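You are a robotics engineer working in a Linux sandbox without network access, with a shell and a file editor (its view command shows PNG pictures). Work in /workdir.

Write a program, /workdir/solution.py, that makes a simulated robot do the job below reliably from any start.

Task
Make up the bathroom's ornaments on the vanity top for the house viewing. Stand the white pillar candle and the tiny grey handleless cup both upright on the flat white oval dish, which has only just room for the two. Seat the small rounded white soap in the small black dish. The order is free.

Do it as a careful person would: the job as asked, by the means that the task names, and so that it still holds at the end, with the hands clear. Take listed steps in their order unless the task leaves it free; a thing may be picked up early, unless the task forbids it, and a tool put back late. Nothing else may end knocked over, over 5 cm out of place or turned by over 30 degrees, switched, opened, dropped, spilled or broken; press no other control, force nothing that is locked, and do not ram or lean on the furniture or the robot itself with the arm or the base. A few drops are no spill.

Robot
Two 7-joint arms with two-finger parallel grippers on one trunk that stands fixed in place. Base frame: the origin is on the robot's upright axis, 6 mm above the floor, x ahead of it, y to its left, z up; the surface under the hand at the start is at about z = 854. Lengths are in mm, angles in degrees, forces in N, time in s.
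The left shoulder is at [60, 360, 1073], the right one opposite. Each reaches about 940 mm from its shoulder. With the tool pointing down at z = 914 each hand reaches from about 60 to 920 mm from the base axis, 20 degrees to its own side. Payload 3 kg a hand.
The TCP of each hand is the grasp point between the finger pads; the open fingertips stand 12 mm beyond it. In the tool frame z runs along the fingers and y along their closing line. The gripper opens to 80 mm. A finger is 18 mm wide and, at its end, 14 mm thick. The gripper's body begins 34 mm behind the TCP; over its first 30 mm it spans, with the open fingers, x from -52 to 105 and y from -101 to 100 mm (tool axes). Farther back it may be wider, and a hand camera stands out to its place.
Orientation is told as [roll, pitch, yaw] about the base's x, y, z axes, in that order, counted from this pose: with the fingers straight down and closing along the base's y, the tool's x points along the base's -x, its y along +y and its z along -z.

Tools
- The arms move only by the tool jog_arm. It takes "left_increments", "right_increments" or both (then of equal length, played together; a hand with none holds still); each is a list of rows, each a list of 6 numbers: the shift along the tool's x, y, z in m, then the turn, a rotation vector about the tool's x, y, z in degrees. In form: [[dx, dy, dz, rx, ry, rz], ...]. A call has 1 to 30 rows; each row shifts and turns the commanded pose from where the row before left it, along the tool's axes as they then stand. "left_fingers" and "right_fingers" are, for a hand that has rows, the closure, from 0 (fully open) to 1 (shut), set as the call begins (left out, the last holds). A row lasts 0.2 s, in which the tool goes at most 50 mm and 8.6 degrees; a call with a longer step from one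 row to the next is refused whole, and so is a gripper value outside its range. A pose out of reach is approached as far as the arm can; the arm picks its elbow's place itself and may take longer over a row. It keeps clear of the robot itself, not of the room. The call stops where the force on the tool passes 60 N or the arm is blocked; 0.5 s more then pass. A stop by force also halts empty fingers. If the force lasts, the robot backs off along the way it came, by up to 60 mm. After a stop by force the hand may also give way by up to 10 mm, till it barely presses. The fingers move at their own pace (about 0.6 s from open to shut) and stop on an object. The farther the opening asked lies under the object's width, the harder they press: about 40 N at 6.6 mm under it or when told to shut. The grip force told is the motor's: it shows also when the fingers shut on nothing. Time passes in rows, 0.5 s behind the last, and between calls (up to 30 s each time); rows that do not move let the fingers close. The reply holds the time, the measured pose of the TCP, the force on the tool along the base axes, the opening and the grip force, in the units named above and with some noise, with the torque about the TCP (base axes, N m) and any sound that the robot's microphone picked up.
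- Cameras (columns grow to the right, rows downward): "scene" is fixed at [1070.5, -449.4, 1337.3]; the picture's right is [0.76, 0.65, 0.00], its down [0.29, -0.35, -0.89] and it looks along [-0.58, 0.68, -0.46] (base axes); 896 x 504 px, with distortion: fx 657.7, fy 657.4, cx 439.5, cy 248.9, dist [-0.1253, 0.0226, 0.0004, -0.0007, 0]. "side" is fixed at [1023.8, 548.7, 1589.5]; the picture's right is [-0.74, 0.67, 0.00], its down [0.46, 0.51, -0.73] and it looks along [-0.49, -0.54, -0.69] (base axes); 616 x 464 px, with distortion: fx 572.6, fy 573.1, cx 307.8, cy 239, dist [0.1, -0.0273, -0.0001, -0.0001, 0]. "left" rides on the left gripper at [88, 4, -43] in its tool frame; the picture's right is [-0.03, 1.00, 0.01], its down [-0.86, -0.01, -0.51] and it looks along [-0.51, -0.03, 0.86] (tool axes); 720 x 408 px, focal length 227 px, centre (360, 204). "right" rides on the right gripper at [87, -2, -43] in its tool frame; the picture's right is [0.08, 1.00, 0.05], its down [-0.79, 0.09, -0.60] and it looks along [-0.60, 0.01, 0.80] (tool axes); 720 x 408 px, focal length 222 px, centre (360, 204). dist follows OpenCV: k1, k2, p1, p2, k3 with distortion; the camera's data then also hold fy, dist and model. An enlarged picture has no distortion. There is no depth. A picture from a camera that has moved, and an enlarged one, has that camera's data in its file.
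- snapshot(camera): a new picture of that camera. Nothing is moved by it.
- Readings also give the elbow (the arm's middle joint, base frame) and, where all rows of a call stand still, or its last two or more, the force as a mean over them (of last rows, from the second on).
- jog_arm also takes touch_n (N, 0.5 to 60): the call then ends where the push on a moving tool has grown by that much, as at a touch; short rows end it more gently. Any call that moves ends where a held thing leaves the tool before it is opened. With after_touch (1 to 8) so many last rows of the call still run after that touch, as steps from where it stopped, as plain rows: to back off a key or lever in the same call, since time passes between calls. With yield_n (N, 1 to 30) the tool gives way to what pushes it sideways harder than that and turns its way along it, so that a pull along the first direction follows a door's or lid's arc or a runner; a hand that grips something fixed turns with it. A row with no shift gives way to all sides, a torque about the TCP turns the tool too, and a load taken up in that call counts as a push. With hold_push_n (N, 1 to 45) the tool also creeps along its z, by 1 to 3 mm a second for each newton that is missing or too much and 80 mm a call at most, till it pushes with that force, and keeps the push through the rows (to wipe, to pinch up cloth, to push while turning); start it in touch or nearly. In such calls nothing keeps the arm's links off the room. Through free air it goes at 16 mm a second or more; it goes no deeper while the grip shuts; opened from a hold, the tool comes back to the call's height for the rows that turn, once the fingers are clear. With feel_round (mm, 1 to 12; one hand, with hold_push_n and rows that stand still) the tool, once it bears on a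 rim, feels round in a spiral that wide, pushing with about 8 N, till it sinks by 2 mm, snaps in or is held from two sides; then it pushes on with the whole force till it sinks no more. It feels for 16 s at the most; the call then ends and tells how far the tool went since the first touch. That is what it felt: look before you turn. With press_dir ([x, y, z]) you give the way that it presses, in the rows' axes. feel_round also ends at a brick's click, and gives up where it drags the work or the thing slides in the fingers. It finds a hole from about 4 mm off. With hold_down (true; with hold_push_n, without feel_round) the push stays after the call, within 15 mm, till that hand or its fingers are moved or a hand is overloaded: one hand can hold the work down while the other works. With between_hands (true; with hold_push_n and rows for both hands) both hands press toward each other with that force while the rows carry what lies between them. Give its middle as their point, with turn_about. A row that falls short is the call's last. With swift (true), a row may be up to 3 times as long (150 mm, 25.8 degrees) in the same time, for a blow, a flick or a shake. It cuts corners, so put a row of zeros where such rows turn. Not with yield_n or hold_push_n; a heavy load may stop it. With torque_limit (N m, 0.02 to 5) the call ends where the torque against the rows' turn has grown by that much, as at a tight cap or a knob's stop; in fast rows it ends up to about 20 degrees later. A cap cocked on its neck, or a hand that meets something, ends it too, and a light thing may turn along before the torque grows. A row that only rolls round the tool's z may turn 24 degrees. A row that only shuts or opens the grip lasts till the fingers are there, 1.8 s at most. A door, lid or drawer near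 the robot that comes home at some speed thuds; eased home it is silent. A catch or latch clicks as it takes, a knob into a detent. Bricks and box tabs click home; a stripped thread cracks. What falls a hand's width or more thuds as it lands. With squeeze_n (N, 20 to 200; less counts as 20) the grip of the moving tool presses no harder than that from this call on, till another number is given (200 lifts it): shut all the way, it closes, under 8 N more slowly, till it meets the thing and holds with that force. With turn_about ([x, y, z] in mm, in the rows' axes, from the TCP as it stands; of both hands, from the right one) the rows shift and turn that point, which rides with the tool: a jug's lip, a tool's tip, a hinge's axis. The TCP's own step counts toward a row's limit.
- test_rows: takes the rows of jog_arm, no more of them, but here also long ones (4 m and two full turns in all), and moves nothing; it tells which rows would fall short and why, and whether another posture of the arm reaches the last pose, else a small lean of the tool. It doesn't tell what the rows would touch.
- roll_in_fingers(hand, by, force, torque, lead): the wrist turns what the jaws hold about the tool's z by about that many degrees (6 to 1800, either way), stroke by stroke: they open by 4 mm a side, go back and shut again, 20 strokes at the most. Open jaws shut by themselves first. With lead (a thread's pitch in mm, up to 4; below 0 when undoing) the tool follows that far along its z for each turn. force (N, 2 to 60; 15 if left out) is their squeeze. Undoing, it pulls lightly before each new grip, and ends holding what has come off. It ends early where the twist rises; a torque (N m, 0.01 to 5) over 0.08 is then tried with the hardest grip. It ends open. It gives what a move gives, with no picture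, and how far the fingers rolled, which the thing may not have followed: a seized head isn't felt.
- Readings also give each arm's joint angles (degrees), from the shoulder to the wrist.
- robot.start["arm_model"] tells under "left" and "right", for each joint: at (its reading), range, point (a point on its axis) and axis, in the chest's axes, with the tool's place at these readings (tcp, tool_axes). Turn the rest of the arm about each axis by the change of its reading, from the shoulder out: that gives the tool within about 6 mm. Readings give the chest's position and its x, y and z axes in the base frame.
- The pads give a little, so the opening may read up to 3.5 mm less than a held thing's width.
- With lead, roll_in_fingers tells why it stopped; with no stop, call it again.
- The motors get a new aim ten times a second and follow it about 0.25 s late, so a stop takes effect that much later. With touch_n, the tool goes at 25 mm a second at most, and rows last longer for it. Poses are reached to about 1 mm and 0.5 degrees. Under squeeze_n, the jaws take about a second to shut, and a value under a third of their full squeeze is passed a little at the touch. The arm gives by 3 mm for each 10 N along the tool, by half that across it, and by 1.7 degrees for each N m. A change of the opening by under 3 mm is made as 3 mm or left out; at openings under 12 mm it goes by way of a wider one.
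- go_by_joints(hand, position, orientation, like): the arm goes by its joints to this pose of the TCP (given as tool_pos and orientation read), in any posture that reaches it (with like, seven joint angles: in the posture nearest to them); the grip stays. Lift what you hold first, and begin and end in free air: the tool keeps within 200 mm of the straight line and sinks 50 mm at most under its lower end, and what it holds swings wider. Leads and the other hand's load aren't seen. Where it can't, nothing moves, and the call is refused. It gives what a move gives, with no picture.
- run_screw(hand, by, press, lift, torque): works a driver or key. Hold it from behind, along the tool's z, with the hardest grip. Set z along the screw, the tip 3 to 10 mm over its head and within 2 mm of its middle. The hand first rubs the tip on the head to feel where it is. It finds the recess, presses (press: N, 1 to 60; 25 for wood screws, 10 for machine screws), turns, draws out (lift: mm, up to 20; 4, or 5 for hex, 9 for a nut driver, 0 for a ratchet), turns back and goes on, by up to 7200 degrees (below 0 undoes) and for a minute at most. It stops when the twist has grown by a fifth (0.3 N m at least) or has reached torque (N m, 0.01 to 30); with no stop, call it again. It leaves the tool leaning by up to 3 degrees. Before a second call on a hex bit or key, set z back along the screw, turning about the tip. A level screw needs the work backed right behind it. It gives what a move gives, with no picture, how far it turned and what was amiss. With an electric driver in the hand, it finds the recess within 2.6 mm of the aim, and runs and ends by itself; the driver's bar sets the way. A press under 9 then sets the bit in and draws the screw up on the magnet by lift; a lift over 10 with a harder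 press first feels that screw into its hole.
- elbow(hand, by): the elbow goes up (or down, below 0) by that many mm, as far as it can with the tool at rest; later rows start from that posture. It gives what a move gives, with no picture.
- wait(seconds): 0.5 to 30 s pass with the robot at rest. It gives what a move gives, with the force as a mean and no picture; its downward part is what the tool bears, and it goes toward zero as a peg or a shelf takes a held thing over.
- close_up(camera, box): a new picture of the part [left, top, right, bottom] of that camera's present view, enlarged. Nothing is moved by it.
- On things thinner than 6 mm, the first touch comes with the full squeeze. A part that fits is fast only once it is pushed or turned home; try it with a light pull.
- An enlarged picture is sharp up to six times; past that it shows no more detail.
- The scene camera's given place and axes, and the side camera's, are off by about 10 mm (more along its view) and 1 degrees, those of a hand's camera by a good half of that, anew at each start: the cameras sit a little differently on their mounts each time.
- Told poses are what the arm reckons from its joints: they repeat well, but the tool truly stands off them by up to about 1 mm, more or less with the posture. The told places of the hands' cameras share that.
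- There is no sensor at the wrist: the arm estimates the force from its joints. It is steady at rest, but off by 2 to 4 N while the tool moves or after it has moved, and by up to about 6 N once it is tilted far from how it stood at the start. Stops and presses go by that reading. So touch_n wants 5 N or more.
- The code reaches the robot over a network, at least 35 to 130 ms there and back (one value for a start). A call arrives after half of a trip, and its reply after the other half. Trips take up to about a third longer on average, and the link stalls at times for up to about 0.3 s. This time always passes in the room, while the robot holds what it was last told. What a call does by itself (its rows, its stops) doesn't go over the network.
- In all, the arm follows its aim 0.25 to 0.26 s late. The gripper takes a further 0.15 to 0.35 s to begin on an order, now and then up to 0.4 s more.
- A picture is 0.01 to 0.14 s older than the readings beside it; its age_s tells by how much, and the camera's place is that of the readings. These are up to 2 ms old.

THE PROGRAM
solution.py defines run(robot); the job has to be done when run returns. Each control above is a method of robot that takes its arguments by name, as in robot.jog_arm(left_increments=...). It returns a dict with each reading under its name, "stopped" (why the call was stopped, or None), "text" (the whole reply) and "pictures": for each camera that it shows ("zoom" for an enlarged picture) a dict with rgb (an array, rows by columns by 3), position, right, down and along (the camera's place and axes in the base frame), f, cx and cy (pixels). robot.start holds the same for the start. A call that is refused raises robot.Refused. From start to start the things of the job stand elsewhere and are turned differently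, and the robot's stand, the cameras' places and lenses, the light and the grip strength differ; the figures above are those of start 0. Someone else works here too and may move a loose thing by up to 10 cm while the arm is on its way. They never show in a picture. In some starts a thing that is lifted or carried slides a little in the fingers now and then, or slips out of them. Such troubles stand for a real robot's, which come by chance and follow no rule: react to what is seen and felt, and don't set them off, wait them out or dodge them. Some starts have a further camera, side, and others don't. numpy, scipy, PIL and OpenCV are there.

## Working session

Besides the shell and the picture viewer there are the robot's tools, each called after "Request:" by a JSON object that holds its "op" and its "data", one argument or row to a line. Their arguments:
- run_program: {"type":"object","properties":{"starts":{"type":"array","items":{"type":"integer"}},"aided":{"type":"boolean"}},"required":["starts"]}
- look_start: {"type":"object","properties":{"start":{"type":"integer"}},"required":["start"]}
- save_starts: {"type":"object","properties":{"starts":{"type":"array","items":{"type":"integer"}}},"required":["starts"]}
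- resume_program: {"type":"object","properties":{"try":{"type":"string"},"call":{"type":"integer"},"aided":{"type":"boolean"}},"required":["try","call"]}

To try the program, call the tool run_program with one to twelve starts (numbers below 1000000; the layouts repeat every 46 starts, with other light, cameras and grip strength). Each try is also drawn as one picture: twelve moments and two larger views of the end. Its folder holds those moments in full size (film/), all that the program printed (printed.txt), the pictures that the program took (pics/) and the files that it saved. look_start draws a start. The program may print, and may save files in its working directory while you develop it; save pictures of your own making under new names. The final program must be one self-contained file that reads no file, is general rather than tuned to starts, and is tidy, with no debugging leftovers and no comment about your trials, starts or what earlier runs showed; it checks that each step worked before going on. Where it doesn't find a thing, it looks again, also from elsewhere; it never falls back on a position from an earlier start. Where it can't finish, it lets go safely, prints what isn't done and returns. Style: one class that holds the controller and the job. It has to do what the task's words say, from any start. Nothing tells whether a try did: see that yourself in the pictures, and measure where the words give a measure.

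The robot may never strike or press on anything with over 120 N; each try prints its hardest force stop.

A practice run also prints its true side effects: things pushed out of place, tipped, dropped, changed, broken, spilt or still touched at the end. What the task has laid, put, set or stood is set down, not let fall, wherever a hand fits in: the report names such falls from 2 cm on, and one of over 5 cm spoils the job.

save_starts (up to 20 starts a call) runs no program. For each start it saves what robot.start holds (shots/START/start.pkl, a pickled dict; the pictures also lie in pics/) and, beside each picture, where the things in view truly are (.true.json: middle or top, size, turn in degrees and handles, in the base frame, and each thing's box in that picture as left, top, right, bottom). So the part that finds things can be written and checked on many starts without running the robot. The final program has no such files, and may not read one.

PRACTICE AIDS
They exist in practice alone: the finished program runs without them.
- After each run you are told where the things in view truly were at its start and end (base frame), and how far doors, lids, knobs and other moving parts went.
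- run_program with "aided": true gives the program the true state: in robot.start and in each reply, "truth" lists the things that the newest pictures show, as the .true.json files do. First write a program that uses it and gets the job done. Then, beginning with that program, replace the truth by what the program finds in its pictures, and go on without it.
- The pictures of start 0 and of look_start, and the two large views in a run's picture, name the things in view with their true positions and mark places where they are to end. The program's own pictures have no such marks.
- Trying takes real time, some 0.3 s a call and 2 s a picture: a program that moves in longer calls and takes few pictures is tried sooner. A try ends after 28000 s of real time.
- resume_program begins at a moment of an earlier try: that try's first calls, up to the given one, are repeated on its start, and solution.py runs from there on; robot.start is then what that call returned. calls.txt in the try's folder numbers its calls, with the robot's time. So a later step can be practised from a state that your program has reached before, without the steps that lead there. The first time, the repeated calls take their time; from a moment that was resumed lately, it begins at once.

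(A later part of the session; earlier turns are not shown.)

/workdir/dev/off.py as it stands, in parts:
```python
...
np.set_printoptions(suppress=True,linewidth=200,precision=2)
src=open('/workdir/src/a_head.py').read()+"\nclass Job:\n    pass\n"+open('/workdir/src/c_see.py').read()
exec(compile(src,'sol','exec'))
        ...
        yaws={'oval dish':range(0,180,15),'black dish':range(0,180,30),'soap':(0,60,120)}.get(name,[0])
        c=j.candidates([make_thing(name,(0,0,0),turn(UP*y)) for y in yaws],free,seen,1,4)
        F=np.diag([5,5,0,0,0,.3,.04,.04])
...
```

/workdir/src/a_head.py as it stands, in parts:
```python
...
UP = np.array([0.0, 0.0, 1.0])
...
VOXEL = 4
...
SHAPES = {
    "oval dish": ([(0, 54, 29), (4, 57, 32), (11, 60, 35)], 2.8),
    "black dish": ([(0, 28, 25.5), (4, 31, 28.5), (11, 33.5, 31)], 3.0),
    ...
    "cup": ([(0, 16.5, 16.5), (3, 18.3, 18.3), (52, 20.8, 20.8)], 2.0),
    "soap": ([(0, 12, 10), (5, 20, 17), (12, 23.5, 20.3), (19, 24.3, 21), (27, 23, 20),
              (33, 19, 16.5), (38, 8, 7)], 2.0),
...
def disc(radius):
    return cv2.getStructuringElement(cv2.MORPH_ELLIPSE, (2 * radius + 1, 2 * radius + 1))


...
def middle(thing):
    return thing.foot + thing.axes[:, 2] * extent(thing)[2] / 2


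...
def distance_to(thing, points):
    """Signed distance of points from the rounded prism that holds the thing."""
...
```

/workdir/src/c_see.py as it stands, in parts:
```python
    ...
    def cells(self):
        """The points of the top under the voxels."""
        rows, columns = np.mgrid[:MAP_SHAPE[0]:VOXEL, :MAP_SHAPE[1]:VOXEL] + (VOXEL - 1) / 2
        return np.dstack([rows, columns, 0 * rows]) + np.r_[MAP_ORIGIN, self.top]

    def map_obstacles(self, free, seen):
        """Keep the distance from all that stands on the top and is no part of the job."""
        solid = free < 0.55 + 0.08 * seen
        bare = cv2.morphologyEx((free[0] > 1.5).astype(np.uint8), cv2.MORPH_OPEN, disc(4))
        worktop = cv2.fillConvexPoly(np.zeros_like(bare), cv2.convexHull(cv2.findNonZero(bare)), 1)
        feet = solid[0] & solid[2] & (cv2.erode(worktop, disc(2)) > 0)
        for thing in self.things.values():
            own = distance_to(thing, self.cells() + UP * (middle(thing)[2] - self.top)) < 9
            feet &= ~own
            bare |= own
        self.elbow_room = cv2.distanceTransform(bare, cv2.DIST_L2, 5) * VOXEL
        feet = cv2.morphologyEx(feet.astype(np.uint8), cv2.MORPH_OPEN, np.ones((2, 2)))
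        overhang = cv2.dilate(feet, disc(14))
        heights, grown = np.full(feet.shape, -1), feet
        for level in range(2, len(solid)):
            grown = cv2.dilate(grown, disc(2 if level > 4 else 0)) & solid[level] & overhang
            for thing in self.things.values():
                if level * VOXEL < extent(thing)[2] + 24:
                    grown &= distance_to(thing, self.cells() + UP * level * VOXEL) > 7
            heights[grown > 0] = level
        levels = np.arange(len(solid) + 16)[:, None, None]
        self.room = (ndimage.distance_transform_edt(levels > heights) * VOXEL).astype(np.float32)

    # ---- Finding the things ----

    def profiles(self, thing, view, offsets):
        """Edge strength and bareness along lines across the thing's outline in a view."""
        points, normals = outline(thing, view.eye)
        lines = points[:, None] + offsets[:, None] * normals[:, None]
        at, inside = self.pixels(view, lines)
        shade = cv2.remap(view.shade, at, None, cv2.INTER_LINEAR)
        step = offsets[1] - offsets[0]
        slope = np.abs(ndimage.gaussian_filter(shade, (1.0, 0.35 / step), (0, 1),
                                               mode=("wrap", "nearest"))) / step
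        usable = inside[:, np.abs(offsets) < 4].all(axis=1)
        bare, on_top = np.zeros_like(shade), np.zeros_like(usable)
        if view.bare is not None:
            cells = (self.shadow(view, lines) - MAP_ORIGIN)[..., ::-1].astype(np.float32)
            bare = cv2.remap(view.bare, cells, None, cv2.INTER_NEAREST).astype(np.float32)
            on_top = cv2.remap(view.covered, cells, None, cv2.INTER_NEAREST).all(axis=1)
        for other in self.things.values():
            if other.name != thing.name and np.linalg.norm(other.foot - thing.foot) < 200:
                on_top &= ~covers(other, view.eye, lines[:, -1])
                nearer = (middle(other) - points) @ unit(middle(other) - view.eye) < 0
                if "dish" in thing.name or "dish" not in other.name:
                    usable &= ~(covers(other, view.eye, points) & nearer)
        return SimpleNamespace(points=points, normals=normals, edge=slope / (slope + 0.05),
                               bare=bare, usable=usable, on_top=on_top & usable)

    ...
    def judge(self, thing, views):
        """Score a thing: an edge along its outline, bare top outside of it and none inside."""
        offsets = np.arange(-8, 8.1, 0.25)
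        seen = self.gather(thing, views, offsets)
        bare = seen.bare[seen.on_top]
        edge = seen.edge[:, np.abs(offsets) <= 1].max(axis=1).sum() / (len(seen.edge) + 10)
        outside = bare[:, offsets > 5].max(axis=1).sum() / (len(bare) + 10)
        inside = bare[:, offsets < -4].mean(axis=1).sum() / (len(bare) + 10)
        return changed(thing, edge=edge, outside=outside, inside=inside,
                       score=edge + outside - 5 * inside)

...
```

```bash
cd /workdir; python3 dev/off.py runs/004_start*
```

```text
runs/004_start1 top 869.7 869.0 [2.25 2.91 2.83 0.88]
  oval dish [ 0.26 -0.15  0.07] -1 [1.01 0.97] e0.73 o0.92 i0.00 [0.05 0.01] || 1.64 1.00 0.90 0.75
  black dish [-0.37  0.18  0.11] 0 [0.99 0.98] e0.86 o0.93 i0.00 [-1.22  0.14] || 1.79 1.17 1.13 1.08
  candle [ 0.22  0.16 -1.87] 77 [1.01 1.01] e0.67 o0.92 i0.04 [0.19 0.01] || 1.37 0.86 0.81 0.72
  cup [-0.21  0.27 -0.02] -76 [0.99 0.97] e0.72 o0.82 i0.00 [-0.86  0.06] || 1.54 1.07 0.86 0.85
  soap [-0.45 -0.19  0.26] 4 [1.07 0.98] e0.63 o0.93 i0.00 [0.09 0.02] || 1.56 1.40 1.02 0.93
runs/004_start12 top 867.1 867.0 [2.06 2.7  2.71 0.84]
  oval dish [ 1.09 -3.01 -0.5 ] 0 [1.03 0.98] e0.71 o0.93 i0.00 [-0.    0.01] || 1.64 1.38 0.64 0.58
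  black dish [-0.95  0.05 -0.48] -82 [0.97 0.98] e0.84 o0.89 i0.00 [-1.27  0.13] || 1.73 1.15 1.08 1.08
  candle [345.12 343.28  -1.53] -12 [1.   1.01] e0.63 o0.64 i0.01 [-0.12  0.01] || 1.20 1.14 1.13 0.33
  cup [-0.51 -1.41 -0.7 ] 68 [0.98 0.97] e0.73 o0.86 i0.02 [-0.82  0.05] || 1.48 1.45 1.08 1.02
  soap [-0.64  0.14 -0.11] -8 [1.08 0.99] e0.63 o0.99 i0.00 [-0.01  0.04] || 1.60 1.50 1.01 0.96
runs/004_start17 top 861.1 860.0 [2.12 2.7  2.82 0.88]
  oval dish [-0.16 -0.5   0.34] 1 [1.   0.96] e0.82 o0.94 i0.00 [0.12 0.02] || 1.75 1.12 0.94 0.53
  black dish [-0.32 -0.18  0.35] 0 [1.   0.96] e0.89 o0.97 i0.01 [-1.13  0.14] || 1.79 1.18 1.12 0.99
  candle [-0.4   0.34 -2.45] 88 [1.02 0.96] e0.67 o0.94 i0.05 [0.05 0.02] || 1.35 0.99 0.83 0.66
  cup [ 0.34 -0.56  0.36] 24 [0.98 0.97] e0.76 o0.97 i0.00 [-0.98  0.06] || 1.71 1.35 1.31 0.70
  soap [-0.54 -0.04  0.5 ] 13 [1.07 0.97] e0.67 o0.94 i0.00 [0.04 0.02] || 1.60 1.42 1.25 0.98
runs/004_start3 top 864.5 864.0 [2.1  2.84 2.74 0.87]
  oval dish [-0.11  0.58 -0.12] -0 [1.01 0.98] e0.78 o0.84 i0.00 [0.16 0.01] || 1.62 0.83 0.69 0.54
  black dish [ 0.35 -0.17  0.02] -1 [0.98 1.01] e0.86 o0.81 i0.00 [-1.04  0.19] || 1.67 1.21 1.17 0.78
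  candle [ 0.06  0.63 -1.4 ] 18 [1.01 1.  ] e0.66 o0.88 i0.02 [0.09 0.01] || 1.46 0.73 0.64 0.49
  cup [-0.2  -0.02 -0.18] 4 [0.98 0.97] e0.76 o0.92 i0.00 [-1.02  0.05] || 1.68 1.17 1.04 0.89
  soap [-0.29 -0.49  0.18] 35 [1.09 0.98] e0.57 o0.88 i0.00 [0.06 0.01] || 1.44 1.19 0.98 0.86
runs/004_start4 top 862.5 862.0 [2.06 3.   2.74 0.88]
  oval dish [-0.19 -1.62 -0.28] 2 [1.02 0.94] e0.71 o0.87 i0.00 [-0.01  0.01] || 1.58 1.06 0.63 0.43
  black dish [ 0.36 -0.57 -0.38] 49 [0.99 0.93] e0.69 o0.72 i0.00 [-1.17  0.14] || 1.41 1.15 1.12 1.11
  candle [ 73.26 385.69  -4.75] -76 [1.06 0.94] e0.65 o0.73 i0.00 [-0.25  0.02] || 1.38 1.12 1.00 0.92
  cup [ 0.17  0.34 -0.02] 16 [0.99 0.98] e0.79 o0.87 i0.01 [-1.11  0.05] || 1.63 1.33 0.93 0.90
  soap [-0.25  0.07 -0.12] 16 [1.09 0.97] e0.61 o0.89 i0.00 [0.1  0.01] || 1.49 1.25 1.02 1.01
runs/004_start7 top 862.7 863.0 [2.13 2.78 2.79 0.86]
  oval dish [-0.23 -1.55 -1.01] 0 [1.01 0.96] e0.76 o0.93 i0.00 [0.03 0.01] || 1.66 0.87 0.86 0.69
  black dish [-0.54 -0.35 -0.79] -9 [0.98 1.  ] e0.88 o0.93 i0.00 [-1.24  0.16] || 1.81 1.12 1.11 0.90
  candle [-0.3  -0.27 -1.9 ] -78 [1.02 1.01] e0.71 o0.83 i0.07 [-0.09  0.03] || 1.20 1.12 0.99 0.68
  cup [ 0.4  -0.12 -0.55] 71 [0.99 0.99] e0.78 o0.98 i0.01 [-1.14  0.03] || 1.73 1.19 1.00 0.81
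  soap [ 0.02 -0.67 -0.43] -6 [1.07 0.99] e0.66 o0.93 i0.00 [-0.03  0.03] || 1.59 1.49 1.28 1.10
```

View /workdir/dev/m1.jpg

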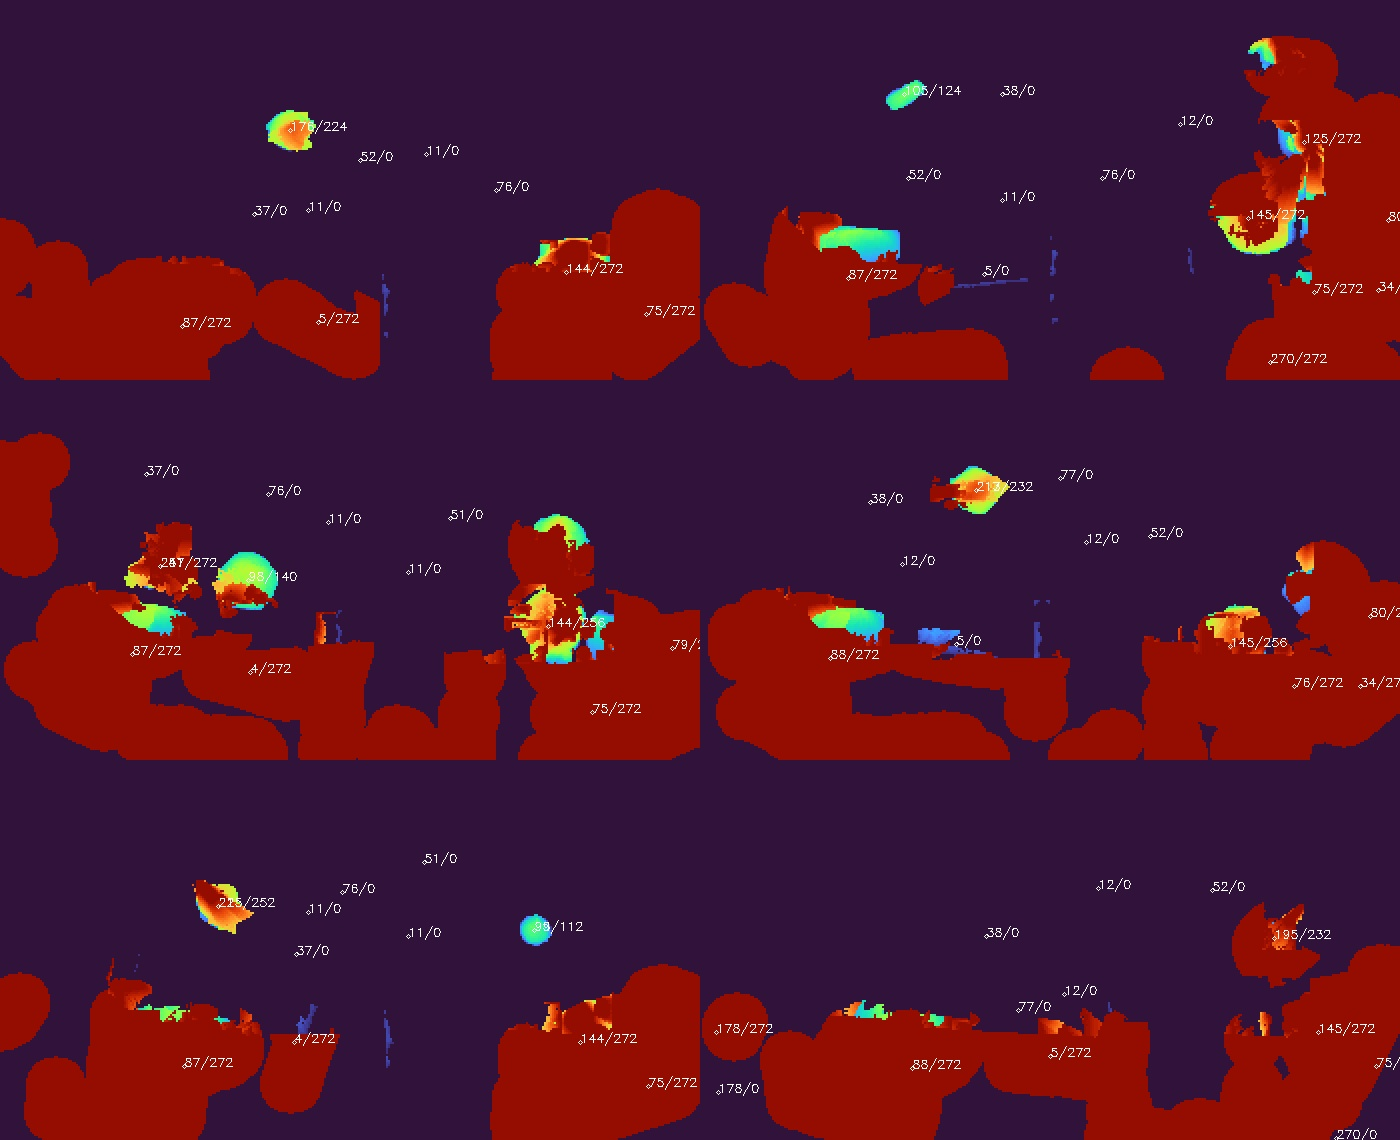

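```bash
cd /workdir; cat > dev/ed.py <<'E'
def sub(f,a,b,end=None):
    f='/workdir/src/'+f; s=open(f).read()
    assert s.count(a)==1,(f,s.count(a),a[:60])
    i=s.index(a); j=i+len(a) if end is None else (len(s) if end=='EOF' else s.index(end,i+len(a)))
    open(f,'w').write(s[:i]+b+s[j:])
E
cd dev; python3 - <<'E'
from ed import sub
sub('c_see.py','    def map_obstacles(','''    def map_obstacles(self, free, seen):
        """Keep the distance from all that stands on the top and is no part of the job."""
        solid = free < 0.55 + 0.08 * seen
        bare = cv2.morphologyEx((free[0] > 1.5).astype(np.uint8), cv2.MORPH_OPEN, disc(4))
        worktop = cv2.fillConvexPoly(np.zeros_like(bare), cv2.convexHull(cv2.findNonZero(bare)), 1)
        others = cv2.erode(worktop, disc(2)) > 0
        for thing in self.things.values():
            own = distance_to(thing, self.cells() + UP * (middle(thing)[2] - self.top)) < 9
            others &= ~own
            bare |= own
        self.elbow_room = cv2.distanceTransform(bare, cv2.DIST_L2, 5) * VOXEL
        levels = np.arange(len(solid) + 16)[:, None, None]
        heights = (np.cumprod(solid[2:], axis=0).sum(axis=0) * others).astype(np.uint8)
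        heights = cv2.morphologyEx(heights, cv2.MORPH_OPEN, disc(1))
        standing = (levels[:len(solid)] < heights + 2) & (heights > 0)
        overhanging = solid & others & (seen > 2.5)
        overhanging &= levels[:len(solid)] < cv2.dilate(heights, disc(14))
        body = ndimage.binary_propagation(standing, mask=standing | overhanging)
        heights = (body * (levels[:len(solid)] + 1)).max(axis=0)
        self.room = (ndimage.distance_transform_edt(levels >= heights) * VOXEL).astype(np.float32)

''','    # ---- Finding')
sub('c_see.py','''        slope = np.abs(ndimage''','''        slope = ndimage.gaussian_filter(shade, (1, 0.35 / step), (0, 1), mode=("wrap", "nearest"))
        # The white dish's rim is brighter than what lies beyond it; a shadow's edge is not.
        slope = np.maximum(-slope, 0 if thing.name == "oval dish" else slope) / step
''','        usable = ')
sub('c_see.py','''        outside = bare[:, offsets > 5]''','''        clear = bare[:, offsets > 5].max(axis=1)
        upper = clear[seen.normals[seen.on_top, 2] > 0.35]
        around = clear.sum() / (len(bare) + 10)
        outside = (around + (upper.sum() + 5 * around) / (len(upper) + 5)) / 2
        inside = bare[:, offsets < -6].mean(axis=1).sum() / (len(bare) + 10)
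''','        return changed')
sub('c_see.py','+ 3e-5','+ 6e-5')
sub('a_head.py','[(0, 54, 29), (4, 57, 32), (11, 60, 35)]','[(0, 45, 20), (11, 60, 35)]')
sub('a_head.py','''    "soap": (''','''    "soap": ([(0, 13, 11), (5, 21, 17.5), (12, 24.3, 20.6), (19, 25, 21.3), (27, 23.7, 20.3),
              (33, 19.5, 17), (37, 8, 7)], 2.4),
''','}')
E
cd ..; sed -i 's/free,seen,1,4)/free,seen,j.cells()[...,0]<1000,4)/' dev/off.py; rm dev/m1.jpg;python3 dev/off.py runs/004_start* | grep -v "black\|runs"
```

```text
  oval dish [0.13 0.64 0.15] 0 [1.   0.98] e0.73 o0.87 i0.00 [0.05 0.01] || 1.60 0.49 0.46 0.44
  candle [ 0.21  0.15 -1.86] 74 [1.01 1.01] e0.67 o0.84 i0.01 [0.18 0.02] || 1.46 0.84 0.77 0.75
  cup [-0.27  0.32 -0.05] -79 [0.99 0.97] e0.71 o0.81 i0.00 [-0.84  0.06] || 1.53 1.01 0.90 0.86
  soap [-0.5  -0.1  -0.31] 10 [1.02 0.97] e0.61 o0.94 i0.00 [0.09 0.02] || 1.55 1.47 0.86 0.78
  oval dish [-0.43 -0.5  -0.51] 0 [1.   0.97] e0.79 o0.86 i0.00 [0.01 0.01] || 1.64 0.64 0.09 -0.10
  candle [-0.44 -0.28 -1.81] -13 [1.01 1.  ] e0.65 o0.81 i0.01 [0.02 0.04] || 1.40 0.69 0.67 0.58
  cup [-0.54 -1.42 -0.73] 68 [0.98 0.97] e0.73 o0.82 i0.00 [-0.8   0.05] || 1.54 1.12 0.89 0.85
  soap [-0.6   0.23 -0.6 ] 3 [1.03 0.99] e0.62 o0.99 i0.00 [-0.01  0.04] || 1.61 1.00 0.85 0.77
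  oval dish [-0.41  0.02  0.5 ] 1 [1.   0.99] e0.82 o0.90 i0.00 [0.12 0.02] || 1.72 0.61 0.58 0.52
  candle [-0.44  0.37 -2.41] 89 [1.02 0.96] e0.67 o0.92 i0.02 [0.05 0.02] || 1.50 0.80 0.80 0.61
  cup [ 0.32 -0.53  0.34] 23 [0.98 0.97] e0.76 o0.98 i0.00 [-0.98  0.05] || 1.74 1.27 1.17 1.14
  soap [-0.64  0.    0.03] 23 [1.04 0.97] e0.64 o0.97 i0.00 [0.03 0.02] || 1.61 1.38 1.04 1.02
  oval dish [-0.21  0.64 -0.09] 0 [1.   0.98] e0.78 o0.85 i0.00 [0.16 0.01] || 1.63 0.59 0.34 -0.02
  candle [ 0.05  0.62 -1.38] 17 [1.01 1.  ] e0.66 o0.86 i0.00 [0.11 0.01] || 1.52 0.66 0.65 0.58
  cup [-0.24 -0.01 -0.2 ] 4 [0.98 0.97] e0.76 o0.90 i0.00 [-1.02  0.05] || 1.66 0.95 0.90 0.74
  soap [ 0.25  0.4  -0.27] 5 [1.02 0.99] e0.61 o0.90 i0.00 [0.06 0.01] || 1.51 0.93 0.92 0.72
  oval dish [ 0.08  0.27 -0.11] 0 [1.   0.97] e0.71 o0.82 i0.00 [-0.    0.02] || 1.53 0.73 0.64 0.62
  candle [-0.56  0.31 -2.83] -73 [1.01 0.99] e0.69 o0.77 i0.02 [-0.17  0.04] || 1.35 1.11 0.80 0.78
  cup [ 0.17  0.37 -0.03] 18 [0.99 0.98] e0.79 o0.90 i0.00 [-1.11  0.06] || 1.69 1.30 0.98 0.78
  soap [-0.34 -0.21 -0.64] 18 [1.04 0.96] e0.61 o0.90 i0.00 [0.11 0.01] || 1.50 1.07 0.99 0.81
  oval dish [-0.11 -0.29 -0.92] -0 [1.   0.97] e0.75 o0.88 i0.00 [0.04 0.01] || 1.63 0.25 0.07 -0.22
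  candle [-0.31 -0.26 -1.87] -78 [1.02 1.01] e0.71 o0.71 i0.02 [-0.09  0.03] || 1.34 0.88 0.79 0.74
  cup [ 0.36 -0.12 -0.55] 69 [0.99 0.99] e0.78 o0.99 i0.00 [-1.15  0.04] || 1.77 1.01 0.82 0.77
  soap [-0.04 -1.15 -1.08] -21 [1.04 0.98] e0.63 o0.92 i0.00 [-0.04  0.01] || 1.56 1.49 1.03 0.83
```

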